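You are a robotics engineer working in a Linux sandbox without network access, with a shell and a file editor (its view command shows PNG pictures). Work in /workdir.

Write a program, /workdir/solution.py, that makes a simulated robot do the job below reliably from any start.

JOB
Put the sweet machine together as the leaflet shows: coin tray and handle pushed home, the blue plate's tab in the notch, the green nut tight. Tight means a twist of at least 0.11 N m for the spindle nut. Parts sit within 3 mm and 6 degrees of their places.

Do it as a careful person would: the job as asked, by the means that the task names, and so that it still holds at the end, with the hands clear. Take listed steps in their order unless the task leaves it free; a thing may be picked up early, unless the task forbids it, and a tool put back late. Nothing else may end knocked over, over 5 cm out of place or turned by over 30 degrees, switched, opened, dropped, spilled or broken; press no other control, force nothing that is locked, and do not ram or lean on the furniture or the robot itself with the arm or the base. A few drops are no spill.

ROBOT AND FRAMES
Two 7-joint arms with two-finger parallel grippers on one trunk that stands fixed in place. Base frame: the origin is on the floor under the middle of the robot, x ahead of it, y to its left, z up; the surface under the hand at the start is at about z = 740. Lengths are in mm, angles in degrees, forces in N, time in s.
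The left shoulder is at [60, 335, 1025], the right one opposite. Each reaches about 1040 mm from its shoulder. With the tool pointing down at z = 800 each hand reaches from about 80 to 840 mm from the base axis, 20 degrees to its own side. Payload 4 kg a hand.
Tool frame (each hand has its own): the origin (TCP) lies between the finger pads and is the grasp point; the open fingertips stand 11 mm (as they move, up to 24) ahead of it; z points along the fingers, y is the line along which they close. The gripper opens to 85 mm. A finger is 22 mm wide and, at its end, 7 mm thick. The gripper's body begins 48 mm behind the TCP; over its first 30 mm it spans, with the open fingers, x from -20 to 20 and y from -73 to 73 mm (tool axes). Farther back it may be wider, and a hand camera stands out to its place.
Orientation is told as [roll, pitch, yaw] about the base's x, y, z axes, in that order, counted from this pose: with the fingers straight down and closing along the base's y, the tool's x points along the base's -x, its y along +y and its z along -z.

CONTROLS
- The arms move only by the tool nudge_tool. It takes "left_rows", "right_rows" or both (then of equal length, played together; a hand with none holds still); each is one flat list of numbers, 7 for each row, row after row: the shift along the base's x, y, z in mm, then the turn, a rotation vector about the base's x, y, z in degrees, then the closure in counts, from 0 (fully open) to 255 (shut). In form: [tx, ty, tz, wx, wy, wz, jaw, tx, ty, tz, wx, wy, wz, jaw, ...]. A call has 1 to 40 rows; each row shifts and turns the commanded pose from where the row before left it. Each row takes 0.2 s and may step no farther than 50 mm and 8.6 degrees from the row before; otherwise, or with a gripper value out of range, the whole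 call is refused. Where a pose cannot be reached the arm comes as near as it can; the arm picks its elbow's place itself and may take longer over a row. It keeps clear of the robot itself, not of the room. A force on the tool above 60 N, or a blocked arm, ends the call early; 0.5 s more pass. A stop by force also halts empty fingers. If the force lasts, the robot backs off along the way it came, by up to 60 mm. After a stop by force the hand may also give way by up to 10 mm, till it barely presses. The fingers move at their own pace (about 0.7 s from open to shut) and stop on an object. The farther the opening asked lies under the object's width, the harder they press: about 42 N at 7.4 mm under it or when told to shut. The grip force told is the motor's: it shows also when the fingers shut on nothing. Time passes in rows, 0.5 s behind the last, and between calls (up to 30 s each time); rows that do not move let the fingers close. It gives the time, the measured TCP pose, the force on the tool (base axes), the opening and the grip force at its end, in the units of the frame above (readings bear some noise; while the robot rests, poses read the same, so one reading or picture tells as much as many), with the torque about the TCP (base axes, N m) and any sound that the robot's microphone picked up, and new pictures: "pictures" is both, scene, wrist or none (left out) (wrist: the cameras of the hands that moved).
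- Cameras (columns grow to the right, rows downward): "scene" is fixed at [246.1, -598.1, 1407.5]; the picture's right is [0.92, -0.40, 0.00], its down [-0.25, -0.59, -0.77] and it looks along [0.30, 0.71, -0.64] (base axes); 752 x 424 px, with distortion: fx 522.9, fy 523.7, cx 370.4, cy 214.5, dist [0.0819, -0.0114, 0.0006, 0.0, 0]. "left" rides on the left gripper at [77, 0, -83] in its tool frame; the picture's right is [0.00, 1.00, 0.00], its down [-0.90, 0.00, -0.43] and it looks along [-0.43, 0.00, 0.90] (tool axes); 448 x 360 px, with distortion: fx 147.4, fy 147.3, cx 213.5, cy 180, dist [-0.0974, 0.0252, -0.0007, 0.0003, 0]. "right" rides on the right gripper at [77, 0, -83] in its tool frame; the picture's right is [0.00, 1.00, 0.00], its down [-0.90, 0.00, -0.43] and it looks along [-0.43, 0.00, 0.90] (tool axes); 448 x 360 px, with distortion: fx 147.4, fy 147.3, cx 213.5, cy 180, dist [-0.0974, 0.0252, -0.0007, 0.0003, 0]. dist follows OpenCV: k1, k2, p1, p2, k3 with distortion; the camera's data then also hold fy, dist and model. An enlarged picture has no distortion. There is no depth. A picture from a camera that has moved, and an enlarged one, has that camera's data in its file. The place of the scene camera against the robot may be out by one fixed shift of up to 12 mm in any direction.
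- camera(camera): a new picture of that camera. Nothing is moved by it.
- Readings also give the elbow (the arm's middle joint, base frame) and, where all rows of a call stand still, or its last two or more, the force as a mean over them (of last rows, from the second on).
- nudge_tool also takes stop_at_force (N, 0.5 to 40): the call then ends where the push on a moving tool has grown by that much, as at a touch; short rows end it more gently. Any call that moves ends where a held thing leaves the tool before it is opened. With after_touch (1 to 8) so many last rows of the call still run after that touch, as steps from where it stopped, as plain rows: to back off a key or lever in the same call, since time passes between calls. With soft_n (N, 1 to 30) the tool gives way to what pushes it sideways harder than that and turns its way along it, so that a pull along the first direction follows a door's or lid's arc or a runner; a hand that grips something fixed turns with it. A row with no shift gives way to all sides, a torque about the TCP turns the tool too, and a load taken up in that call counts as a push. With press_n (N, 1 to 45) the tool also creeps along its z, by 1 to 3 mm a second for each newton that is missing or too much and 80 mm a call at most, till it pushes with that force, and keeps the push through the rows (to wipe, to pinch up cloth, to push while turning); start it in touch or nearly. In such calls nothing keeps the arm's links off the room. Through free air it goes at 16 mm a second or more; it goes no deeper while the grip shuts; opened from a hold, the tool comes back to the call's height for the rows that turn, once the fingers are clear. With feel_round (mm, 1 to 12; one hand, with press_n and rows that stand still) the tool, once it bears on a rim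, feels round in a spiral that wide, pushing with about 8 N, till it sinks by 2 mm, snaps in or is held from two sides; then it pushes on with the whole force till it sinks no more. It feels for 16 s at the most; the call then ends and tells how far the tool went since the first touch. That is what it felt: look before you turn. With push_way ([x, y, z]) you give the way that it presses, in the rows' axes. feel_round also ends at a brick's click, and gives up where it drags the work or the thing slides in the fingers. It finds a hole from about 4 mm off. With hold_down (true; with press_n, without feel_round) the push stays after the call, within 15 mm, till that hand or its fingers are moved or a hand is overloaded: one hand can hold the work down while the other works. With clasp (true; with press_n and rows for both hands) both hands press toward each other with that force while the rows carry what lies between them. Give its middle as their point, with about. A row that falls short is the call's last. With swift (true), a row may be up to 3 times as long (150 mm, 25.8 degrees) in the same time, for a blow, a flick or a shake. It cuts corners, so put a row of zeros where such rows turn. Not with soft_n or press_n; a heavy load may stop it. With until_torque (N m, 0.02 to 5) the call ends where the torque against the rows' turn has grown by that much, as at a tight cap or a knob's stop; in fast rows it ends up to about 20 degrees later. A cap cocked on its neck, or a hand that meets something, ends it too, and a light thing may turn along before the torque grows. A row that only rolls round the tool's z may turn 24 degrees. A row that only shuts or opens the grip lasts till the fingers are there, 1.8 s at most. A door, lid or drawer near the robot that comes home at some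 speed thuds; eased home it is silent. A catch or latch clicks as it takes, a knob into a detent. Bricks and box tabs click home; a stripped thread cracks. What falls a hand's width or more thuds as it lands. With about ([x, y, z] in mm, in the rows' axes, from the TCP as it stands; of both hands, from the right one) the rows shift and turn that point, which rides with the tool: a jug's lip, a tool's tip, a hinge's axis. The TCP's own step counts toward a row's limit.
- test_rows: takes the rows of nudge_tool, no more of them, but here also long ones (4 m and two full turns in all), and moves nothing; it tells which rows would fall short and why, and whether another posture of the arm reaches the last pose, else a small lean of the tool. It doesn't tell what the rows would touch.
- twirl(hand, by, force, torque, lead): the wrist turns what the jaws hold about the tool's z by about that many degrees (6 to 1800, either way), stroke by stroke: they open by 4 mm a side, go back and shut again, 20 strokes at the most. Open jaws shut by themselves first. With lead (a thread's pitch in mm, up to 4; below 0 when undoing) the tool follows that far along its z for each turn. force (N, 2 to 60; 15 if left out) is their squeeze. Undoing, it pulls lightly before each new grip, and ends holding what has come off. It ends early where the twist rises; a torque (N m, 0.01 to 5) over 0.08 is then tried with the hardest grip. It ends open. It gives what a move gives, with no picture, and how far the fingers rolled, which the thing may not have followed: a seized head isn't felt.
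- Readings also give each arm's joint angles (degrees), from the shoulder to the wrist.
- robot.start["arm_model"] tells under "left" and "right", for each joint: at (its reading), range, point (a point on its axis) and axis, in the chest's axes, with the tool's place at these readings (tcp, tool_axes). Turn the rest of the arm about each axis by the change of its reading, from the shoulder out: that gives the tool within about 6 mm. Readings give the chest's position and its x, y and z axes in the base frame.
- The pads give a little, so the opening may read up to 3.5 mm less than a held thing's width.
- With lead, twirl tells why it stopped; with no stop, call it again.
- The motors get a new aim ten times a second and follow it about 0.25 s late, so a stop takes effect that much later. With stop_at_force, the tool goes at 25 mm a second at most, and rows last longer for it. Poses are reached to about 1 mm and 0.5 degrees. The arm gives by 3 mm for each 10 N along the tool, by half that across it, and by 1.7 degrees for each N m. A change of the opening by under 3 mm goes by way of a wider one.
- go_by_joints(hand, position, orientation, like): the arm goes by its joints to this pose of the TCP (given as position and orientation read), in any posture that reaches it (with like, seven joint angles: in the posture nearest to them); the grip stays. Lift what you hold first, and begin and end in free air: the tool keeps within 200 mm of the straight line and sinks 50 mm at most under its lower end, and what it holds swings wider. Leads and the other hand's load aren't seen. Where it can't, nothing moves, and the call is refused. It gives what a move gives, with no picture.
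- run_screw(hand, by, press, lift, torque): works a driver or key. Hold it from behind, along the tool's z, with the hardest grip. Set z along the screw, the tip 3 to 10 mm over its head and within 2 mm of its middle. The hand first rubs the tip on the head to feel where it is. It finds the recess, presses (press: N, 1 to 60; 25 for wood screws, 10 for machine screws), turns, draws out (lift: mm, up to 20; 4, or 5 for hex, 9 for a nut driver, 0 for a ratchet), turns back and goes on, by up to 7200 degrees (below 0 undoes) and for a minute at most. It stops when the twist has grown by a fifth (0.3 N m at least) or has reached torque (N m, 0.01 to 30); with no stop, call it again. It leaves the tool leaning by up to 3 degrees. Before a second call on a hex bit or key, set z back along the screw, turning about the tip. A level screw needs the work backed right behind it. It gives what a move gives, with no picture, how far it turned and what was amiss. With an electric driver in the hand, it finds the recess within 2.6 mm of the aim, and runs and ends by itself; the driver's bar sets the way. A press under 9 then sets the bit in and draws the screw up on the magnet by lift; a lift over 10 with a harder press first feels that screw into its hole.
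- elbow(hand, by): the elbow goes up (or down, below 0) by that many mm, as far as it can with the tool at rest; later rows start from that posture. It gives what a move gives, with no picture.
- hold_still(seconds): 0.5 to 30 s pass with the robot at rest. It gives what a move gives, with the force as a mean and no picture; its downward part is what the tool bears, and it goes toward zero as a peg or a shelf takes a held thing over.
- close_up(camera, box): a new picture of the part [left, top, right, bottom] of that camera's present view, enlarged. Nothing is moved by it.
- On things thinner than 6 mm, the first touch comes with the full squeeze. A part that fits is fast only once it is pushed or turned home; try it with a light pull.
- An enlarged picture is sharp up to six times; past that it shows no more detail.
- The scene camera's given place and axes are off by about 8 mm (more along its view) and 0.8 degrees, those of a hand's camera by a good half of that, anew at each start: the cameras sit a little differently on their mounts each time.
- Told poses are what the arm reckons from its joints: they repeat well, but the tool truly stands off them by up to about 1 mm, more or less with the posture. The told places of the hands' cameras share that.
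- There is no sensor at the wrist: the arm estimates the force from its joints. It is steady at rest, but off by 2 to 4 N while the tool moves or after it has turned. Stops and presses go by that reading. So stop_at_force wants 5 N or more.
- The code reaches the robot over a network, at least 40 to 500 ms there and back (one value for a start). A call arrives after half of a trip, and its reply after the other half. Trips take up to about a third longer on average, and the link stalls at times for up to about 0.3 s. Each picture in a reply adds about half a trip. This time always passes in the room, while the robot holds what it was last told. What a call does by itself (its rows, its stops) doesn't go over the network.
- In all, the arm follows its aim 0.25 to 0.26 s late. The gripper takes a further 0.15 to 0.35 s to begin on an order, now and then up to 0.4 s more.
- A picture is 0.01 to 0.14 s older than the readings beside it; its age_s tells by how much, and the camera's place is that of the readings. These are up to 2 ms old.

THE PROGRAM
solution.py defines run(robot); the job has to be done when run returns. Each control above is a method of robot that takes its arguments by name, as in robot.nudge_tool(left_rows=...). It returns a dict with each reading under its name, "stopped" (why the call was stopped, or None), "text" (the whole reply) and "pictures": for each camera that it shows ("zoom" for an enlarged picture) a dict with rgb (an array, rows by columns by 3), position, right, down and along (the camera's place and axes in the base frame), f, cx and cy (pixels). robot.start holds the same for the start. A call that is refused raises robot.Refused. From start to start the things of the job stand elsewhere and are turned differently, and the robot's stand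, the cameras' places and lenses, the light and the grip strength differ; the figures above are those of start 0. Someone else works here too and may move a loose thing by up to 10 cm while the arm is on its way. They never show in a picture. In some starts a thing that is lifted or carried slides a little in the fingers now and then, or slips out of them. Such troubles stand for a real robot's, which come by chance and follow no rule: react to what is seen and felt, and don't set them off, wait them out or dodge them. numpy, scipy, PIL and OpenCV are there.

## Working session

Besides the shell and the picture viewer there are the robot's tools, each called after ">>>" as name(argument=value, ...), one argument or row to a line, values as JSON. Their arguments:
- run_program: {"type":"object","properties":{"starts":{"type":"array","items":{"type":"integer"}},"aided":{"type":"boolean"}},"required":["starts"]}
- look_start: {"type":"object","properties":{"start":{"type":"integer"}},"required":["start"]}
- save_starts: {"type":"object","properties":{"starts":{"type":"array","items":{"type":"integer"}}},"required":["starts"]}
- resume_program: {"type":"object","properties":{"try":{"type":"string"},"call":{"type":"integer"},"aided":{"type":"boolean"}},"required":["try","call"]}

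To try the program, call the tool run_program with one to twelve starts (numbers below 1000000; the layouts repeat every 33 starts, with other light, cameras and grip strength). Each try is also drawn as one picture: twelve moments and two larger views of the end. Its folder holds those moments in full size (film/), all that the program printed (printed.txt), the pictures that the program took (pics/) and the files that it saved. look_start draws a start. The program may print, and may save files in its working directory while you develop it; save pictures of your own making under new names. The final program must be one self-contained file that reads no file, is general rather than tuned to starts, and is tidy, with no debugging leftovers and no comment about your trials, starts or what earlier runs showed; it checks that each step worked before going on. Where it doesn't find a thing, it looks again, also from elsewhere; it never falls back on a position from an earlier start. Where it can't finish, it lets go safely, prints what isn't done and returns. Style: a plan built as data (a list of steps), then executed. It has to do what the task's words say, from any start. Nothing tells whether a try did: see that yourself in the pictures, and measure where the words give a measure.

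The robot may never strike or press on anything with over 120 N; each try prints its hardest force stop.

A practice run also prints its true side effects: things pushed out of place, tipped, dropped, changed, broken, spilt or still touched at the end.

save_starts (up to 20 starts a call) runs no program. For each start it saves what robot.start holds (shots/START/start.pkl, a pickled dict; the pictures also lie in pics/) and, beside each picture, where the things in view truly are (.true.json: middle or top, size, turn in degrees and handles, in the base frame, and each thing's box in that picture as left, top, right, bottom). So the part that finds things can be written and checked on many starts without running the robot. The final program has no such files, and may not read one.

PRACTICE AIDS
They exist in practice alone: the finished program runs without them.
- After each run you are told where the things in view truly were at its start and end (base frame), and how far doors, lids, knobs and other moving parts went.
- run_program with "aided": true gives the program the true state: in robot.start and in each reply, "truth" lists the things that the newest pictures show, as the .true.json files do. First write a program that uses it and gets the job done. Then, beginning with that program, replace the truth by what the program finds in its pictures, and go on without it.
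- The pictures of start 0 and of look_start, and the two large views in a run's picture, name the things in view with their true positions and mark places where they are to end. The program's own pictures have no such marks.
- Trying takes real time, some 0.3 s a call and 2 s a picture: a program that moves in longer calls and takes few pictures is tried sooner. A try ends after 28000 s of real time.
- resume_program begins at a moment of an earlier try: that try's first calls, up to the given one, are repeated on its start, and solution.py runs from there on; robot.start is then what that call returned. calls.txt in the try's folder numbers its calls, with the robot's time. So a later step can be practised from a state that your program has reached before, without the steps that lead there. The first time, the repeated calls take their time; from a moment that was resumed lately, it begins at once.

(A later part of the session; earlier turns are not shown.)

>>> run_program(
  starts=[1,2,5,6,8,13,15,17],
  aided=true,
)

```text
start 1: the program ran to its end; ended at 22 s after 22 calls; force stops 0; side effects: none; picture: runs/023_start1/film.png
truly, at the start (base frame, mm): sweet machine base middle [648.0, -26.0, 813.0], turned 98.0 degrees; coin tray middle [398.0, -127.0, 753.0], turned -93.0 degrees; wing handle middle [368.0, 5.0, 748.0], turned 43.0 degrees; drive gear middle [472.0, -3.0, 749.0], turned -165.0 degrees; pocket wheel middle [472.0, 141.0, 751.0], turned 110.0 degrees; cover plate middle [427.0, -257.0, 747.0], turned -33.0 degrees; sweet machine globe middle [665.0, 152.0, 790.0], turned -94.0 degrees; sweet machine lid middle [641.0, -196.0, 761.0], turned -90.0 degrees; spindle nut middle [501.0, -84.0, 748.0], turned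 152.0 degrees; square post middle [540.0, 280.0, 841.0], turned -90.0 degrees; square post middle [620.0, 280.0, 841.0], turned -90.0 degrees; brass thumb nut middle [435.0, 250.0, 748.0], turned 90.0 degrees; brass thumb nut middle [400.0, 310.0, 748.0], turned 90.0 degrees; small soy sauce bottle middle [585.0, -360.0, 801.0], turned 3.0 degrees; post block middle [580.0, 280.0, 754.0], turned -90.0 degrees; bottle cap middle [482.0, -380.0, 749.0], turned 90.0 degrees
truly, at the end (base frame, mm): sweet machine base middle [648.0, -26.0, 813.0], turned 98.0 degrees; coin tray middle [398.0, -127.0, 753.0], turned -93.0 degrees; wing handle middle [368.0, 5.0, 748.0], turned 43.0 degrees; drive gear middle [472.0, -3.0, 749.0], turned -165.0 degrees; pocket wheel middle [472.0, 141.0, 751.0], turned 110.0 degrees; cover plate middle [427.0, -257.0, 747.0], turned -33.0 degrees; sweet machine globe middle [665.0, 152.0, 790.0], turned -94.0 degrees; sweet machine lid middle [641.0, -196.0, 761.0], turned -90.0 degrees; spindle nut middle [501.0, -84.0, 748.0], turned 152.0 degrees; square post middle [540.0, 280.0, 841.0], turned -90.0 degrees; square post middle [620.0, 280.0, 841.0], turned -90.0 degrees; brass thumb nut middle [435.0, 250.0, 748.0], turned 90.0 degrees; post block middle [580.0, 280.0, 754.0], turned -90.0 degrees; brass thumb nut middle [400.0, 310.0, 748.0], turned 90.0 degrees; bottle cap middle [482.0, -380.0, 749.0], turned 90.0 degrees; bottle cap middle [494.0, -440.0, 749.0], turned 90.0 degrees
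[2.7, 10.7, -22.6, 83.6, 4.1, 86.5, 154.9] [-3.4, 18.1, -40.4, 81.2, 11.6, 85.0, 143.5]
 t 6.4 [329.8, 430.2, 1090.4] [0.0, 0.0, -180.0] F [1.4, -0.1, 0.5] T [0.36, 0.1, 0.59] gap 85.1 0.1 stop  []
 t 12.8 [480.7, -119.9, 1070.3] [0.2, 8.3, -179.9] F [-3.9, 3.8, 2.6] T [-0.81, -0.57, -0.17] gap 85.1 0.0 stop  []
[24.5, 17.0, -6.5, 82.4, 6.5, 73.7, -31.9]
0.20630431175231934 {'stopped': None, 'every row is in reach': '', 'pictures': {}}
0.8628065586090088 {'stopped': None, 'right hand would fall short': 'row 5, 6 (row 5: joint 6, 7 at its end (1 is at the shoulder); short by 1.0 mm and 29.0 degrees; no clear posture reaches the last pose from here)', 'pictures': {}}
 t 20.5 [480.1, 180.0, 1070.1] [-0.1, 7.9, -179.9] F [-0.3, -0.8, -0.1] T [0.28, -0.2, 0.55] gap 85.1 0.0 stop  []
[8.7, 14.3, -16.9, 86.7, 7.9, 72.6, -26.8]
0.20541095733642578 {'stopped': None, 'every row is in reach': '', 'pictures': {}}
1.3462097644805908 {'stopped': None, 'left hand would fall short': 'row 5, 6 (row 5: joint 6, 7 at its end (1 is at the shoulder); short by 1.0 mm and 17.0 degrees; no clear posture reaches the last pose from here)', 'pictures': {}}
24.77822208404541

start 2: the program ran to its end; ended at 32 s after 22 calls; force stops 0; side effects: none; picture: runs/023_start2/film.png
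truly, at the start (base frame, mm): sweet machine base middle [749.0, 89.0, 813.0], turned 90.0 degrees; coin tray middle [492.0, 77.0, 753.0], turned 108.0 degrees; wing handle middle [626.0, -48.0, 748.0], turned -74.0 degrees; drive gear middle [457.0, 289.0, 749.0], turned 114.0 degrees; pocket wheel middle [590.0, 236.0, 751.0], turned -99.0 degrees; cover plate middle [515.0, -40.0, 747.0], turned 10.0 degrees; sweet machine globe middle [767.0, 262.0, 790.0], turned -93.0 degrees; sweet machine lid middle [735.0, -114.0, 761.0], turned -176.0 degrees; spindle nut middle [611.0, 47.0, 748.0], turned -60.0 degrees; square post middle [640.0, 380.0, 841.0], turned -90.0 degrees; brass thumb nut middle [500.0, 410.0, 748.0], turned 90.0 degrees; brass thumb nut middle [535.0, 350.0, 748.0], turned 90.0 degrees; square post middle [720.0, 380.0, 841.0], turned -90.0 degrees; peg hook middle [567.0, 551.0, 769.0], turned -90.0 degrees; post block middle [680.0, 380.0, 754.0], turned -90.0 degrees; peg hook middle [567.0, 617.0, 769.0], turned -90.0 degrees
truly, at the end (base frame, mm): sweet machine base middle [749.0, 89.0, 813.0], turned 90.0 degrees; coin tray middle [492.0, 77.0, 753.0], turned 108.0 degrees; wing handle middle [626.0, -48.0, 748.0], turned -74.0 degrees; drive gear middle [457.0, 289.0, 749.0], turned 114.0 degrees; pocket wheel middle [590.0, 236.0, 751.0], turned -99.0 degrees; cover plate middle [515.0, -40.0, 747.0], turned 10.0 degrees; sweet machine globe middle [767.0, 262.0, 790.0], turned -93.0 degrees; sweet machine lid middle [735.0, -114.0, 761.0], turned -176.0 degrees; spindle nut middle [611.0, 47.0, 748.0], turned -60.0 degrees; square post middle [640.0, 380.0, 841.0], turned -90.0 degrees; brass thumb nut middle [535.0, 350.0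, 748.0], turned 90.0 degrees; brass thumb nut middle [500.0, 410.0, 748.0], turned 90.0 degrees; square post middle [720.0, 380.0, 841.0], turned -90.0 degrees; bottle cap middle [582.0, -400.0, 749.0], turned 90.0 degrees; post block middle [680.0, 380.0, 754.0], turned -90.0 degrees; bottle cap middle [594.0, -460.0, 749.0], turned 90.0 degrees
[29.6, 24.0, 54.0, 90.3, -19.8, 75.8, -153.0] [40.4, 13.9, -0.9, 75.3, 0.3, 90.8, 138.7]
 t 6.4 [330.5, 430.9, 1090.8] [0.0, 0.0, -179.9] F [-1.2, -2.4, 3.2] T [0.78, -0.3, 0.03] gap 85.1 0.0 stop  []
 t 13.2 [479.8, -121.4, 1071.0] [-0.1, 8.1, -179.9] F [2.9, 1.2, -5.2] T [-0.56, 1.02, 0.07] gap 85.1 0.1 stop  []
[51.8, 17.5, 32.1, 83.7, -6.7, 73.8, -19.9]
0.49425268173217773 {'stopped': None, 'every row is in reach': '', 'pictures': {}}
1.6095201969146729 {'stopped': None, 'right hand would fall short': 'row 5, 6 (row 5: joint 6, 7 at its end (1 is at the shoulder); short by 2.0 mm and 28.0 degrees; no clear posture reaches the last pose from here)', 'pictures': {}}
 t 25.3 [479.9, 179.3, 1070.1] [-0.2, 8.0, -179.9] F [-1.3, -1.2, 2.7] T [0.57, -0.16, 0.07] gap 85.1 0.0 stop  []
[37.3, 13.4, 20.2, 87.7, -2.1, 72.1, -17.5]
0.9391248226165771 {'stopped': None, 'every row is in reach': '', 'pictures': {}}
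1.526468276977539 {'stopped': None, 'left hand would fall short': 'row 5, 6 (row 5: joint 6, 7 at its end (1 is at the shoulder); short by 1.0 mm and 18.0 degrees; no clear posture reaches the last pose from here)', 'pictures': {}}
40.76547884941101

start 5: the program ran to its end; ended at 27 s after 22 calls; force stops 0; side effects: none; picture: runs/023_start5/film.png
truly, at the start (base frame, mm): sweet machine base middle [622.0, -80.0, 813.0], turned -176.0 degrees; coin tray middle [475.0, -112.0, 753.0], turned -75.0 degrees; wing handle middle [372.0, -50.0, 748.0], turned 39.0 degrees; drive gear middle [357.0, 134.0, 749.0], turned -136.0 degrees; pocket wheel middle [480.0, 18.0, 751.0], turned -177.0 degrees; cover plate middle [471.0, -223.0, 747.0], turned -95.0 degrees; sweet machine globe middle [653.0, 108.0, 790.0], turned -77.0 degrees; sweet machine lid middle [629.0, -241.0, 761.0], turned -83.0 degrees; spindle nut middle [387.0, -224.0, 748.0], turned 56.0 degrees; square post middle [540.0, 230.0, 841.0], turned -90.0 degrees; square post middle [620.0, 230.0, 841.0], turned -90.0 degrees; brass thumb nut middle [435.0, 200.0, 748.0], turned 90.0 degrees; post block middle [580.0, 230.0, 754.0], turned -90.0 degrees; brass thumb nut middle [400.0, 260.0, 748.0], turned 90.0 degrees; small soy sauce bottle middle [585.0, -410.0, 801.0], turned 3.0 degrees; peg hook middle [467.0, 401.0, 769.0], turned -90.0 degrees
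truly, at the end (base frame, mm): sweet machine base middle [622.0, -80.0, 813.0], turned -176.0 degrees; coin tray middle [475.0, -112.0, 753.0], turned -75.0 degrees; wing handle middle [372.0, -50.0, 748.0], turned 39.0 degrees; drive gear middle [357.0, 134.0, 749.0], turned -136.0 degrees; pocket wheel middle [480.0, 18.0, 751.0], turned -177.0 degrees; cover plate middle [471.0, -223.0, 747.0], turned -95.0 degrees; sweet machine globe middle [653.0, 108.0, 790.0], turned -77.0 degrees; sweet machine lid middle [629.0, -241.0, 761.0], turned -83.0 degrees; spindle nut middle [387.0, -224.0, 748.0], turned 56.0 degrees; square post middle [540.0, 230.0, 841.0], turned -90.0 degrees; square post middle [620.0, 230.0, 841.0], turned -90.0 degrees; brass thumb nut middle [435.0, 200.0, 748.0], turned 90.0 degrees; brass thumb nut middle [400.0, 260.0, 748.0], turned 90.0 degrees; post block middle [580.0, 230.0, 754.0], turned -90.0 degrees; bottle cap middle [482.0, -430.0, 749.0], turned 90.0 degrees; peg hook middle [467.0, 401.0, 769.0], turned -90.0 degrees
[-8.6, 31.5, -48.0, 75.2, 23.0, 83.2, 142.2] [-36.8, 34.8, -81.4, 81.9, 34.4, 91.8, 138.4]
 t 6.3 [329.7, 430.0, 1090.0] [-0.2, 0.1, 180.0] F [2.1, 2.4, -0.7] T [-0.24, 0.58, -0.06] gap 85.2 0.1 stop  []
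 t 12.9 [481.1, -119.5, 1070.2] [0.2, 7.9, -179.9] F [-1.0, -5.8, 0.3] T [0.74, 0.0, -0.03] gap 85.2 0.0 stop  []
[7.0, 20.0, -32.0, 81.3, 15.8, 75.6, -39.9]
0.3836710453033447 {'stopped': None, 'every row is in reach': '', 'pictures': {}}
0.8951880931854248 {'stopped': None, 'right hand would fall short': 'row 5, 6 (row 5: joint 6, 7 at its end (1 is at the shoulder); short by 1.0 mm and 29.0 degrees; no clear posture reaches the last pose from here)', 'pictures': {}}
 t 23.9 [480.1, 180.3, 1069.6] [0.1, 7.9, -179.8] F [2.3, 2.8, -0.7] T [-0.24, 0.48, -0.12] gap 85.2 0.0 stop  []
[-3.4, 16.2, -33.4, 86.5, 13.1, 73.2, -31.7]
0.758826494216919 {'stopped': None, 'every row is in reach': '', 'pictures': {}}
1.4694509506225586 {'stopped': None, 'left hand would fall short': 'row 5, 6 (row 5: joint 6, 7 at its end (1 is at the shoulder); short by 1.0 mm and 18.0 degrees; no clear posture reaches the last pose from here)', 'pictures': {}}
31.80115842819214

start 6: the program ran to its end; ended at 25 s after 24 calls; force stops 0; side effects: none; picture: runs/023_start6/film.png
truly, at the start (base frame, mm): sweet machine base middle [556.0, -40.0, 813.0], turned 81.0 degrees; coin tray middle [395.0, -100.0, 753.0], turned 145.0 degrees; wing handle middle [435.0, 91.0, 748.0], turned -171.0 degrees; drive gear middle [393.0, 30.0, 749.0], turned -90.0 degrees; pocket wheel middle [454.0, 191.0, 751.0], turned -41.0 degrees; cover plate middle [706.0, 11.0, 747.0], turned -92.0 degrees; sweet machine globe middle [636.0, 158.0, 790.0], turned -61.0 degrees; sweet machine lid middle [639.0, -200.0, 762.0], turned -2.0 degrees; spindle nut middle [331.0, 54.0, 748.0], turned -177.0 degrees; square post middle [540.0, 330.0, 841.0], turned -90.0 degrees; brass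 thumb nut middle [435.0, 300.0, 748.0], turned 90.0 degrees; square post middle [620.0, 330.0, 841.0], turned -90.0 degrees; brass thumb nut middle [400.0, 360.0, 748.0], turned 90.0 degrees; small soy sauce bottle middle [585.0, -310.0, 801.0], turned 3.0 degrees; post block middle [580.0, 330.0, 754.0], turned -90.0 degrees; bottle cap middle [482.0, -330.0, 749.0], turned 90.0 degrees
truly, at the end (base frame, mm): sweet machine base middle [556.0, -40.0, 813.0], turned 81.0 degrees; coin tray middle [395.0, -100.0, 753.0], turned 145.0 degrees; wing handle middle [435.0, 91.0, 748.0], turned -171.0 degrees; drive gear middle [393.0, 30.0, 749.0], turned -90.0 degrees; pocket wheel middle [454.0, 191.0, 751.0], turned -41.0 degrees; cover plate middle [706.0, 11.0, 747.0], turned -92.0 degrees; sweet machine globe middle [636.0, 158.0, 790.0], turned -61.0 degrees; sweet machine lid middle [639.0, -200.0, 762.0], turned -2.0 degrees; spindle nut middle [331.0, 54.0, 748.0], turned -177.0 degrees; square post middle [540.0, 330.0, 841.0], turned -90.0 degrees; square post middle [620.0, 330.0, 841.0], turned -90.0 degrees; brass thumb nut middle [435.0, 300.0, 748.0], turned 90.0 degrees; post block middle [580.0, 330.0, 754.0], turned -90.0 degrees; bottle cap middle [482.0, -450.0, 749.0], turned 90.0 degrees; brass thumb nut middle [400.0, 360.0, 748.0], turned 90.0 degrees; bottle cap middle [494.0, -390.0, 749.0], turned 90.0 degrees
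[-10.8, 11.9, -38.5, 86.0, 7.4, 84.7, 152.2] [-1.9, 17.4, -38.9, 75.8, 10.8, 90.4, 144.4]
 t 6.2 [330.2, 431.2, 1090.2] [0.2, -0.1, -179.9] F [2.5, -0.6, 0.6] T [-0.16, 0.57, 0.21] gap 85.2 0.0 stop  []
 t 12.7 [481.0, -119.5, 1069.0] [-0.2, 8.3, -179.9] F [-0.1, -3.0, 4.3] T [0.31, -0.23, 0.79] gap 85.2 0.0 stop  []
[24.7, 16.9, -5.8, 82.8, 5.9, 73.2, -31.4]
0.2613558769226074 {'stopped': None, 'every row is in reach': '', 'pictures': {}}
1.3938841819763184 {'stopped': None, 'right hand would fall short': 'row 5, 6 (row 5: joint 6, 7 at its end (1 is at the shoulder); short by 1.0 mm and 29.0 degrees; no clear posture reaches the last pose from here)', 'pictures': {}}
 t 21.8 [479.5, 179.4, 1069.7] [-0.3, 7.9, 179.9] F [0.1, 2.9, 1.0] T [-0.55, 0.34, 0.22] gap 85.2 0.0 stop  []
[-1.9, 16.1, -31.8, 86.3, 12.9, 73.4, -31.3]
0.7202925682067871 {'stopped': None, 'every row is in reach': '', 'pictures': {}}
1.1479213237762451 {'stopped': None, 'left hand would fall short': 'row 5, 6 (row 5: joint 6, 7 at its end (1 is at the shoulder); short by 1.0 mm and 17.0 degrees; no clear posture reaches the last pose from here)', 'pictures': {}}
37.148290395736694

start 8: the program ran to its end; ended at 21 s after 23 calls; force stops 0; side effects: none; picture: runs/023_start8/film.png
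truly, at the start (base frame, mm): sweet machine base middle [725.0, -40.0, 813.0], turned -103.0 degrees; coin tray middle [565.0, -43.0, 753.0], turned -85.0 degrees; wing handle middle [535.0, 36.0, 748.0], turned -38.0 degrees; drive gear middle [457.0, 211.0, 749.0], turned -119.0 degrees; pocket wheel middle [566.0, 163.0, 751.0], turned -12.0 degrees; cover plate middle [525.0, -149.0, 747.0], turned -18.0 degrees; sweet machine globe middle [748.0, 148.0, 790.0], turned -22.0 degrees; sweet machine lid middle [722.0, -233.0, 762.0], turned 53.0 degrees; spindle nut middle [449.0, 3.0, 748.0], turned -92.0 degrees; square post middle [640.0, 280.0, 841.0], turned -90.0 degrees; brass thumb nut middle [500.0, 310.0, 748.0], turned 90.0 degrees; brass thumb nut middle [535.0, 250.0, 748.0], turned 90.0 degrees; square post middle [720.0, 280.0, 841.0], turned -90.0 degrees; peg hook middle [567.0, 451.0, 769.0], turned -90.0 degrees; bottle cap middle [582.0, -380.0, 749.0], turned 90.0 degrees
truly, at the end (base frame, mm): sweet machine base middle [725.0, -40.0, 813.0], turned -103.0 degrees; coin tray middle [565.0, -43.0, 753.0], turned -85.0 degrees; wing handle middle [535.0, 36.0, 748.0], turned -38.0 degrees; drive gear middle [457.0, 211.0, 749.0], turned -119.0 degrees; pocket wheel middle [566.0, 163.0, 751.0], turned -12.0 degrees; cover plate middle [525.0, -149.0, 747.0], turned -18.0 degrees; sweet machine globe middle [748.0, 148.0, 790.0], turned -22.0 degrees; sweet machine lid middle [722.0, -233.0, 762.0], turned 53.0 degrees; spindle nut middle [449.0, 3.0, 748.0], turned -92.0 degrees; square post middle [640.0, 280.0, 841.0], turned -90.0 degrees; brass thumb nut middle [535.0, 250.0, 748.0], turned 90.0 degrees; brass thumb nut middle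 [500.0, 310.0, 748.0], turned 90.0 degrees; square post middle [720.0, 280.0, 841.0], turned -90.0 degrees; post block middle [680.0, 280.0, 754.0], turned -90.0 degrees; peg hook middle [567.0, 451.0, 769.0], turned -90.0 degrees; bottle cap middle [582.0, -380.0, 749.0], turned 90.0 degrees
[-11.0, 5.0, -27.9, 91.1, 2.4, 84.5, 163.0] [6.0, 20.2, -33.2, 76.9, 10.9, 86.1, 141.5]
 t 6.2 [329.6, 429.0, 1090.3] [-0.1, 0.1, 179.9] F [0.0, 0.6, 4.5] T [-0.36, 0.04, -0.21] gap 85.2 0.1 stop  []
 t 12.5 [480.8, -119.4, 1071.2] [-0.1, 8.0, 179.9] F [0.4, -2.1, -0.6] T [0.39, 0.09, 0.02] gap 85.2 0.0 stop  []
[28.8, 16.9, -0.2, 82.2, 4.0, 73.9, -29.9]
0.16558122634887695 {'stopped': None, 'every row is in reach': '', 'pictures': {}}
1.089277744293213 {'stopped': None, 'right hand would fall short': 'row 5, 6 (row 5: joint 6, 7 at its end (1 is at the shoulder); short by 2.0 mm and 29.0 degrees; no clear posture reaches the last pose from here)', 'pictures': {}}
 t 19.7 [480.4, 179.5, 1069.8] [0.0, 7.7, -179.8] F [-0.2, 1.3, 4.7] T [-0.48, 0.2, -0.33] gap 85.2 0.0 stop  []
[-0.5, 15.9, -29.4, 86.2, 11.9, 73.3, -30.5]
0.19431734085083008 {'stopped': None, 'every row is in reach': '', 'pictures': {}}
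0.8557589054107666 {'stopped': None, 'left hand would fall short': 'row 5, 6 (row 5: joint 6, 7 at its end (1 is at the shoulder); short by 1.0 mm and 18.0 degrees; no clear posture reaches the last pose from here)', 'pictures': {}}
29.73472762107849

start 13: the program ran to its end; ended at 20 s after 22 calls; force stops 0; side effects: none; picture: runs/023_start13/film.png
truly, at the start (base frame, mm): sweet machine base middle [750.0, 24.0, 813.0], turned -92.0 degrees; coin tray middle [482.0, 186.0, 753.0], turned 93.0 degrees; wing handle middle [509.0, 96.0, 748.0], turned 108.0 degrees; drive gear middle [462.0, 283.0, 749.0], turned 39.0 degrees; pocket wheel middle [610.0, 193.0, 751.0], turned -86.0 degrees; cover plate middle [526.0, -140.0, 747.0], turned 16.0 degrees; sweet machine globe middle [750.0, 192.0, 790.0], turned -103.0 degrees; sweet machine lid middle [753.0, -134.0, 761.0], turned -77.0 degrees; spindle nut middle [634.0, 63.0, 748.0], turned -52.0 degrees; square post middle [640.0, 330.0, 841.0], turned -90.0 degrees; brass thumb nut middle [535.0, 300.0, 748.0], turned 90.0 degrees; brass thumb nut middle [500.0, 360.0, 748.0], turned 90.0 degrees; square post middle [720.0, 330.0, 841.0], turned -90.0 degrees; post block middle [680.0, 330.0, 754.0], turned -90.0 degrees; peg hook middle [567.0, 501.0, 769.0], turned -90.0 degrees; bottle cap middle [582.0, -330.0, 749.0], turned 90.0 degrees
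truly, at the end (base frame, mm): sweet machine base middle [750.0, 24.0, 813.0], turned -92.0 degrees; coin tray middle [482.0, 186.0, 753.0], turned 93.0 degrees; wing handle middle [509.0, 96.0, 748.0], turned 108.0 degrees; drive gear middle [462.0, 283.0, 749.0], turned 39.0 degrees; pocket wheel middle [610.0, 193.0, 751.0], turned -86.0 degrees; cover plate middle [526.0, -140.0, 747.0], turned 16.0 degrees; sweet machine globe middle [750.0, 192.0, 790.0], turned -103.0 degrees; sweet machine lid middle [753.0, -134.0, 761.0], turned -77.0 degrees; spindle nut middle [634.0, 63.0, 748.0], turned -52.0 degrees; square post middle [640.0, 330.0, 841.0], turned -90.0 degrees; brass thumb nut middle [535.0, 300.0, 748.0], turned 90.0 degrees; brass thumb nut middle [500.0, 360.0, 748.0], turned 90.0 degrees; square post middle [720.0, 330.0, 841.0], turned -90.0 degrees; post block middle [680.0, 330.0, 754.0], turned -90.0 degrees; bottle cap middle [582.0, -450.0, 749.0], turned 90.0 degrees; bottle cap middle [594.0, -390.0, 749.0], turned 90.0 degrees
[-10.1, 16.4, -23.2, 89.2, 6.6, 75.7, 166.1] [-7.1, 20.0, -45.2, 87.2, 14.3, 78.9, 140.9]
 t 6.4 [330.3, 429.1, 1090.9] [0.1, -0.2, 179.9] F [1.2, -3.2, 1.2] T [0.36, 0.27, 0.72] gap 85.1 0.0 stop  []
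 t 12.7 [480.3, -120.1, 1070.5] [-0.1, 8.0, 179.9] F [2.1, -0.8, 0.2] T [0.19, 0.48, -0.06] gap 85.1 0.1 stop  []
[22.3, 17.2, -9.1, 82.3, 7.0, 74.0, -32.5]
0.21850347518920898 {'stopped': None, 'every row is in reach': '', 'pictures': {}}
1.2158665657043457 {'stopped': None, 'right hand would fall short': 'row 5, 6 (row 5: joint 6, 7 at its end (1 is at the shoulder); short by 1.0 mm and 29.0 degrees; no clear posture reaches the last pose from here)', 'pictures': {}}
 t 19.4 [479.4, 179.6, 1069.8] [0.0, 8.0, -179.9] F [1.6, -2.5, 1.6] T [0.06, 0.5, 0.78] gap 85.1 0.0 stop  []
[7.5, 14.4, -18.5, 86.8, 8.3, 72.5, -27.4]
0.1412050724029541 {'stopped': None, 'every row is in reach': '', 'pictures': {}}
0.9362888336181641 {'stopped': None, 'left hand would fall short': 'row 5, 6 (row 5: joint 6, 7 at its end (1 is at the shoulder); short by 1.0 mm and 18.0 degrees; no clear posture reaches the last pose from here)', 'pictures': {}}
27.31123161315918

start 15: the program ran to its end; ended at 28 s after 21 calls; force stops 0; side effects: none; picture: runs/023_start15/film.png
truly, at the start (base frame, mm): sweet machine base middle [773.0, -17.0, 813.0], turned 179.0 degrees; coin tray middle [599.0, -259.0, 753.0], turned 71.0 degrees; wing handle middle [557.0, 194.0, 748.0], turned -77.0 degrees; drive gear middle [498.0, 85.0, 749.0], turned -4.0 degrees; pocket wheel middle [547.0, -103.0, 751.0], turned -92.0 degrees; cover plate middle [652.0, -48.0, 747.0], turned -84.0 degrees; sweet machine globe middle [687.0, 156.0, 790.0], turned 103.0 degrees; sweet machine lid middle [767.0, -197.0, 761.0], turned -87.0 degrees; spindle nut middle [497.0, -208.0, 748.0], turned -19.0 degrees; small soy sauce bottle middle [685.0, -360.0, 801.0], turned 3.0 degrees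; bottle cap middle [582.0, -380.0, 749.0], turned 90.0 degrees; square post middle [640.0, 280.0, 841.0], turned -90.0 degrees; brass thumb nut middle [535.0, 250.0, 748.0], turned 90.0 degrees; brass thumb nut middle [500.0, 310.0, 748.0], turned 90.0 degrees; bottle cap middle [594.0, -440.0, 749.0], turned 90.0 degrees; small cooking oil bottle middle [685.0, -435.0, 801.0], turned -16.0 degrees
truly, at the end (base frame, mm): sweet machine base middle [773.0, -17.0, 813.0], turned 179.0 degrees; coin tray middle [599.0, -259.0, 753.0], turned 71.0 degrees; wing handle middle [557.0, 194.0, 748.0], turned -77.0 degrees; drive gear middle [498.0, 85.0, 749.0], turned -4.0 degrees; pocket wheel middle [547.0, -103.0, 751.0], turned -92.0 degrees; cover plate middle [652.0, -48.0, 747.0], turned -84.0 degrees; sweet machine globe middle [687.0, 156.0, 790.0], turned 103.0 degrees; sweet machine lid middle [767.0, -197.0, 761.0], turned -87.0 degrees; spindle nut middle [497.0, -208.0, 748.0], turned -19.0 degrees; square post middle [640.0, 280.0, 841.0], turned -90.0 degrees; brass thumb nut middle [535.0, 250.0, 748.0], turned 90.0 degrees; brass thumb nut middle [500.0, 310.0, 748.0], turned 90.0 degrees; square post middle [720.0, 280.0, 841.0], turned -90.0 degrees; post block middle [680.0, 280.0, 754.0], turned -90.0 degrees; peg hook middle [567.0, 451.0, 769.0], turned -90.0 degrees; bottle cap middle [582.0, -380.0, 749.0], turned 90.0 degrees
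[-3.2, 11.7, -30.0, 86.4, 5.8, 83.6, 153.0] [-17.6, 31.4, -55.4, 81.7, 25.8, 80.3, 141.8]
 t 6.3 [330.3, 430.4, 1090.5] [0.0, 0.1, 180.0] F [-2.0, 1.5, 4.5] T [-0.38, -0.18, -0.16] gap 85.0 0.1 stop  []
 t 12.9 [479.5, -119.2, 1069.4] [-0.2, 7.9, -179.8] F [-2.9, 0.0, 1.6] T [-0.02, -0.16, -0.41] gap 85.0 0.0 stop  []
[17.5, 17.7, -15.9, 82.3, 9.1, 74.0, -34.2]
0.3820323944091797 {'stopped': None, 'every row is in reach': '', 'pictures': {}}
1.316183090209961 {'stopped': None, 'right hand would fall short': 'row 5, 6 (row 5: joint 6, 7 at its end (1 is at the shoulder); short by 1.0 mm and 29.0 degrees; no clear posture reaches the last pose from here)', 'pictures': {}}
 t 24.4 [479.8, 180.0, 1069.5] [0.0, 7.9, -179.7] F [-1.7, 0.4, 4.5] T [-0.22, -0.13, -0.15] gap 85.0 0.0 stop  []
[4.8, 14.8, -22.2, 86.7, 9.5, 72.6, -28.5]
0.4240891933441162 {'stopped': None, 'every row is in reach': '', 'pictures': {}}
1.3422601222991943 {'stopped': None, 'left hand would fall short': 'row 5, 6 (row 5: joint 6, 7 at its end (1 is at the shoulder); short by 1.0 mm and 18.0 degrees; no clear posture reaches the last pose from here)', 'pictures': {}}
35.944666147232056

start 17: the program ran to its end; ended at 23 s after 21 calls; force stops 0; side effects: none; picture: runs/023_start17/film.png
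truly, at the start (base frame, mm): sweet machine base middle [704.0, 117.0, 813.0], turned -86.0 degrees; coin tray middle [553.0, 65.0, 753.0], turned -85.0 degrees; wing handle middle [588.0, 167.0, 748.0], turned -103.0 degrees; drive gear middle [429.0, 282.0, 749.0], turned 33.0 degrees; pocket wheel middle [549.0, 294.0, 751.0], turned -39.0 degrees; cover plate middle [500.0, -45.0, 747.0], turned -167.0 degrees; sweet machine globe middle [706.0, 298.0, 790.0], turned -100.0 degrees; sweet machine lid middle [705.0, -43.0, 761.0], turned -86.0 degrees; spindle nut middle [494.0, 142.0, 748.0], turned -63.0 degrees; square post middle [590.0, 430.0, 841.0], turned -90.0 degrees; square post middle [670.0, 430.0, 841.0], turned -90.0 degrees; brass thumb nut middle [450.0, 460.0, 748.0], turned 90.0 degrees; brass thumb nut middle [485.0, 400.0, 748.0], turned 90.0 degrees; peg hook middle [517.0, 601.0, 769.0], turned -90.0 degrees; post block middle [630.0, 430.0, 754.0], turned -90.0 degrees; peg hook middle [517.0, 667.0, 769.0], turned -90.0 degrees
truly, at the end (base frame, mm): sweet machine base middle [704.0, 117.0, 813.0], turned -86.0 degrees; coin tray middle [553.0, 65.0, 753.0], turned -85.0 degrees; wing handle middle [588.0, 167.0, 748.0], turned -103.0 degrees; drive gear middle [429.0, 282.0, 749.0], turned 33.0 degrees; pocket wheel middle [549.0, 294.0, 751.0], turned -39.0 degrees; cover plate middle [500.0, -45.0, 747.0], turned -167.0 degrees; sweet machine globe middle [706.0, 298.0, 790.0], turned -100.0 degrees; sweet machine lid middle [705.0, -43.0, 761.0], turned -86.0 degrees; spindle nut middle [494.0, 142.0, 748.0], turned -63.0 degrees; square post middle [590.0, 430.0, 841.0], turned -90.0 degrees; brass thumb nut middle [485.0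, 400.0, 748.0], turned 90.0 degrees; square post middle [670.0, 430.0, 841.0], turned -90.0 degrees; bottle cap middle [544.0, -410.0, 749.0], turned 90.0 degrees; bottle cap middle [532.0, -350.0, 749.0], turned 90.0 degrees; bottle cap middle [544.0, -290.0, 749.0], turned 90.0 degrees; brass thumb nut middle [450.0, 460.0, 748.0], turned 90.0 degrees
[21.1, 27.5, 57.7, 84.3, -23.3, 80.8, -142.7] [17.6, 21.7, -21.6, 72.6, 7.9, 87.1, 141.9]
 t 6.4 [329.9, 429.4, 1089.1] [0.1, 0.0, 179.9] F [-0.6, 0.2, -2.0] T [0.35, -0.23, 0.03] gap 85.2 0.0 stop  []
 t 12.8 [481.2, -119.7, 1069.5] [0.0, 8.2, 179.9] F [-3.8, -3.5, -0.7] T [0.17, -0.99, 0.72] gap 85.2 0.0 stop  []
[36.2, 16.7, 10.0, 82.9, 0.9, 73.4, -27.1]
0.25213146209716797 {'stopped': None, 'every row is in reach': '', 'pictures': {}}
1.1534202098846436 {'stopped': None, 'right hand would fall short': 'row 5, 6 (row 5: joint 6, 7 at its end (1 is at the shoulder); short by 1.0 mm and 29.0 degrees; no clear posture reaches the last pose from here)', 'pictures': {}}
 t 20.3 [479.7, 179.9, 1070.6] [-0.2, 7.9, 180.0] F [-3.5, -1.1, -2.5] T [0.29, -0.55, 0.07] gap 85.2 0.0 stop  []
[35.6, 13.4, 18.1, 87.6, -1.5, 72.2, -17.9]
0.1777665615081787 {'stopped': None, 'every row is in reach': '', 'pictures': {}}
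0.7785859107971191 {'stopped': None, 'left hand would fall short': 'row 5, 6 (row 5: joint 6, 7 at its end (1 is at the shoulder); short by 1.0 mm and 18.0 degrees; no clear posture reaches the last pose from here)', 'pictures': {}}
26.985239505767822
```

```bash
cd /workdir; ls runs | tail -8
```

```text
023_start1
023_start13
023_start15
023_start17
023_start2
023_start5
023_start6
023_start8
```

```bash
cd /workdir && ls && ls runs | tail -20 && cat src/a_geom.py && nproc && free -g
```

```text
exp
pics
runs
shots
solution.py
src
start0
tmp
tools
011_start0
012_start0
013_start0
014_start0
015_start0
016_start0
017_start0
018_start0
019_start0
020_start0
021_start0
022_start0
023_start1
023_start13
023_start15
023_start17
023_start2
023_start5
023_start6
023_start8
"""Assembles the sweet machine in the order of its leaflet.

The parts are found by fitting their shapes to the edges in the hand cameras' pictures.
Grasps are chosen by checking reach and clearance. PLAN, at the end, lists the steps.
Lengths are in mm, angles in degrees, forces in N; poses are 4 x 4 matrices.
"""
from collections import namedtuple
from itertools import product

import cv2
import numpy as np
from scipy.spatial.transform import Rotation

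# ---------------------------------------------------------------- poses

UP = np.array([0.0, 0.0, 1.0])


def pose(position=(0, 0, 0), turn=(0, 0, 0)):
    """The pose with this position and this rotation vector."""
    result = np.eye(4)
    result[:3, :3] = cv2.Rodrigues(np.radians(np.asarray(turn, float)))[0]
    result[:3, 3] = position
    return result


def flat(x=0.0, y=0.0, z=0.0, yaw=0.0):
    return pose((x, y, z), (0, 0, yaw))


def inverse(frame):
    return np.linalg.inv(frame)


def carry(frame, points):
    """Points given in a frame, expressed in that frame's parent."""
    return np.asarray(points, float) @ frame[:3, :3].T + frame[:3, 3]


def turn_of(frame):
    return Rotation.from_matrix(frame[:3, :3]).as_rotvec(degrees=True)


def yaw_of(frame):
    return np.degrees(np.arctan2(frame[1, 0], frame[0, 0]))


def lean_of(frame):
    return np.degrees(np.arccos(np.clip(frame[2, 2], -1, 1)))


def wrap(angle, period=360.0):
    return (angle + period / 2) % period - period / 2


def length(vectors):
    return np.linalg.norm(vectors, axis=-1)


def unit(vectors):
    return vectors / np.maximum(length(vectors), 1e-9)[..., None]


def around(angles):
    """Level unit vectors at these bearings."""
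    angles = np.radians(angles)
    return np.stack([np.cos(angles), np.sin(angles), np.zeros_like(angles)], -1)


def spaced(start, end, pitch):
    """The middles of equal pieces, at most pitch long, between two points."""
    count = int(np.ceil(length(end - start) / pitch))
    return start + np.outer((np.arange(count) + 0.5) / count, end - start)


def joined(rows):
    return [np.concatenate(column) for column in zip(*rows)]


def ramp(values, low, high):
    return np.clip((values - low) / (high - low), 0, 1)


# ---------------------------------------------------------------- shapes

class Prism:
    """An upright convex body between two heights, less its holes; its edges may be rounded."""

    def __init__(self, low, high, holes, fillet):
        self.low, self.high, self.holes, self.fillet = low, high, holes, fillet

    def distance(self, points):
        """How far points lie outside (below zero: inside)."""
        level = np.abs(points[..., 2:] - (self.low + self.high) / 2) - (self.high - self.low) / 2
        faces = np.concatenate([self.side_distances(points), level], -1) + self.fillet
        result = faces.max(-1)
        if self.fillet:
            result = np.minimum(result, 0) + length(np.maximum(faces, 0)) - self.fillet
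        for hole in self.holes:
            result = np.maximum(result, -hole.distance(points))
        return result

    def span(self, points, rays, inset=0.0):
        """Where rays enter and leave the body, its holes aside."""
        enter, leave = self.side_span(points, rays, inset)
        rise = np.where(np.abs(rays[:, 2]) < 1e-9, 1e-9, rays[:, 2])
        ends = (np.array([[self.low + inset], [self.high - inset]]) - points[:, 2]) / rise
        return np.maximum(np.maximum(enter, ends.min(0)), 0), np.minimum(leave, ends.max(0))

    def hides(self, points, rays):
        enter, leave = self.span(points, rays, 0.35 * self.fillet)
        hidden = enter < leave
        for hole in self.holes:
            first, last = hole.span(points, rays)
            hidden &= ~((first <= enter + 1e-6) & (last >= leave - 1e-6))
        return hidden

    def edges(self, eye, pitch):
        """Points on all edges, the edges' directions and the directions between their faces."""
        points, along, outward = self.outline(eye, pitch, self.low, self.high)
        if self.fillet:
            points = points - self.fillet * outward
            across = unit(np.cross(along, eye - points))
            outward = across * np.sign(np.sum(across * outward, 1))[:, None]
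            points = points + self.fillet * outward
        return joined([(points, along, outward)] + [
            hole.outline(eye, pitch, max(hole.low, self.low), min(hole.high, self.high)) for hole in self.holes])


class Disc(Prism):
    def __init__(self, radius, low, high, holes=(), fillet=0.0, centre=(0, 0)):
        super().__init__(low, high, holes, fillet)
        self.radius, self.centre = radius, np.array([centre[0], centre[1], 0.0])

    def side_distances(self, points):
        return np.hypot(points[..., :1] - self.centre[0], points[..., 1:2] - self.centre[1]) - self.radius

    def side_span(self, points, rays, inset):
        offset, way = (points - self.centre)[:, :2], rays[:, :2]
        square = np.sum(way * way, 1) + 1e-12
        middle = -np.sum(offset * way, 1) / square
        half = np.sqrt(np.maximum(middle ** 2 - (np.sum(offset ** 2, 1) - (self.radius - inset) ** 2) / square, 0))
        return middle - half, middle + half

    def outline(self, eye, pitch, low, high):
        radial = around(np.linspace(0, 360, int(6.3 * self.radius / pitch) + 4, endpoint=False))
        found = [(self.centre + self.radius * radial + height * UP, np.cross(UP, radial), radial + side * UP)
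                 for height, side in ((low, -1), (high, 1))]
        x, y = (eye - self.centre)[:2]
        if np.hypot(x, y) > self.radius:
            graze = np.arccos(self.radius / np.hypot(x, y)) * np.array([-1, 1])
            for normal in around(np.degrees(np.arctan2(y, x) + graze)):
                foot = self.centre + self.radius * normal
                found.append(np.broadcast_arrays(spaced(foot + low * UP, foot + high * UP, pitch), UP, normal))
        return joined(found)


class Block(Prism):
    def __init__(self, corners, low, high, holes=(), fillet=0.0):
        super().__init__(low, high, holes, fillet)
        self.corners = np.array([(corner[0], corner[1], 0.0) for corner in corners])
        self.sides = unit(np.roll(self.corners, -1, 0) - self.corners)
        self.normals = np.cross(self.sides, UP)
        self.offsets = np.sum(self.normals * self.corners, 1)

    def side_distances(self, points):
        return points @ self.normals.T - self.offsets

    def side_span(self, points, rays, inset):
        rate = rays @ self.normals.T
        rate[np.abs(rate) < 1e-9] = 1e-9
        meet = (self.offsets - inset - points @ self.normals.T) / rate
        return np.where(rate < 0, meet, -np.inf).max(1), np.where(rate > 0, meet, np.inf).min(1)

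    def outline(self, eye, pitch, low, high):
        found = []
        for i, (corner, along, normal) in enumerate(zip(self.corners, self.sides, self.normals)):
            points = spaced(corner, self.corners[(i + 1) % len(self.corners)], pitch)
            found += [(points + low * UP, along, normal - UP), (points + high * UP, along, normal + UP)]
            if normal @ self.normals[i - 1] < 0.9:
                found.append((spaced(corner + low * UP, corner + high * UP, pitch), UP, normal + self.normals[i - 1]))
        counts = [len(points) for points, _, _ in found]
        points, along, outward = zip(*found)
        return np.concatenate(points), np.repeat(along, counts, 0), np.repeat(outward, counts, 0)


def box(x0, x1, y0, y1, low, high, holes=(), fillet=0.0):
    return Block([(x0, y0), (x1, y0), (x1, y1), (x0, y1)], low, high, holes, fillet)


def bar(half_width, y0, y1, low, high, holes=(), fillet=0.0):
    return box(-half_width, half_width, y0, y1, low, high, holes, fillet)


def bore(radius, centre=(0, 0)):
    return Disc(radius, -1, 200, centre=centre)


def distance_to(solids, points):
    return np.min([solid.distance(points) for solid in solids], 0)


def hidden_by(solids, points, eye):
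    rays = unit(eye - points)
    return np.any([solid.hides(points, rays) for solid in solids], 0)


def visible_edges(solids, eye, pitch, opaque=True):
    """Points on the outward edges of a shape that an eye sees, and the edges' directions."""
    points, along, outward = joined(solid.edges(eye, pitch) for solid in solids)
    outward = 0.2 * unit(outward)
    quarters = np.array([outward, -outward, np.cross(along, outward), np.cross(outward, along)])
    inside = distance_to(solids, points + quarters) < 0
    outside = points - np.sum(quarters * inside[..., None], 0)
    keep = (inside.sum(0) == 1) & (length(np.cross(unit(eye - points), along)) > 0.25)
    if opaque:
        keep[keep] = ~hidden_by(solids, outside[keep], eye)
    return points[keep], along[keep]


def skin(solids, pitch):
    """Points spread over the sides and faces of a shape."""
    found = []
    for solid in solids:
        rim, _, outward = solid.outline(np.zeros(3), pitch, 0, 1)
        rim = rim[outward[:, 2] < 0]
        if isinstance(solid, Block):
            rim = np.vstack([rim, solid.corners])
        levels = int(np.ceil((solid.high - solid.low) / pitch / 1.5)) + 1
        found += [rim + height * UP for height in np.linspace(solid.low, solid.high, levels)]
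        if not solid.holes:
            found += [(rim[::3] + rim.mean(0)) / 2 + height * UP for height in (solid.low, solid.high)]
    return np.concatenate(found)


2
               total        used        free      shared  buff/cache   available
Mem:               3           0           3           0           0           3
Swap:              0           0           0
```

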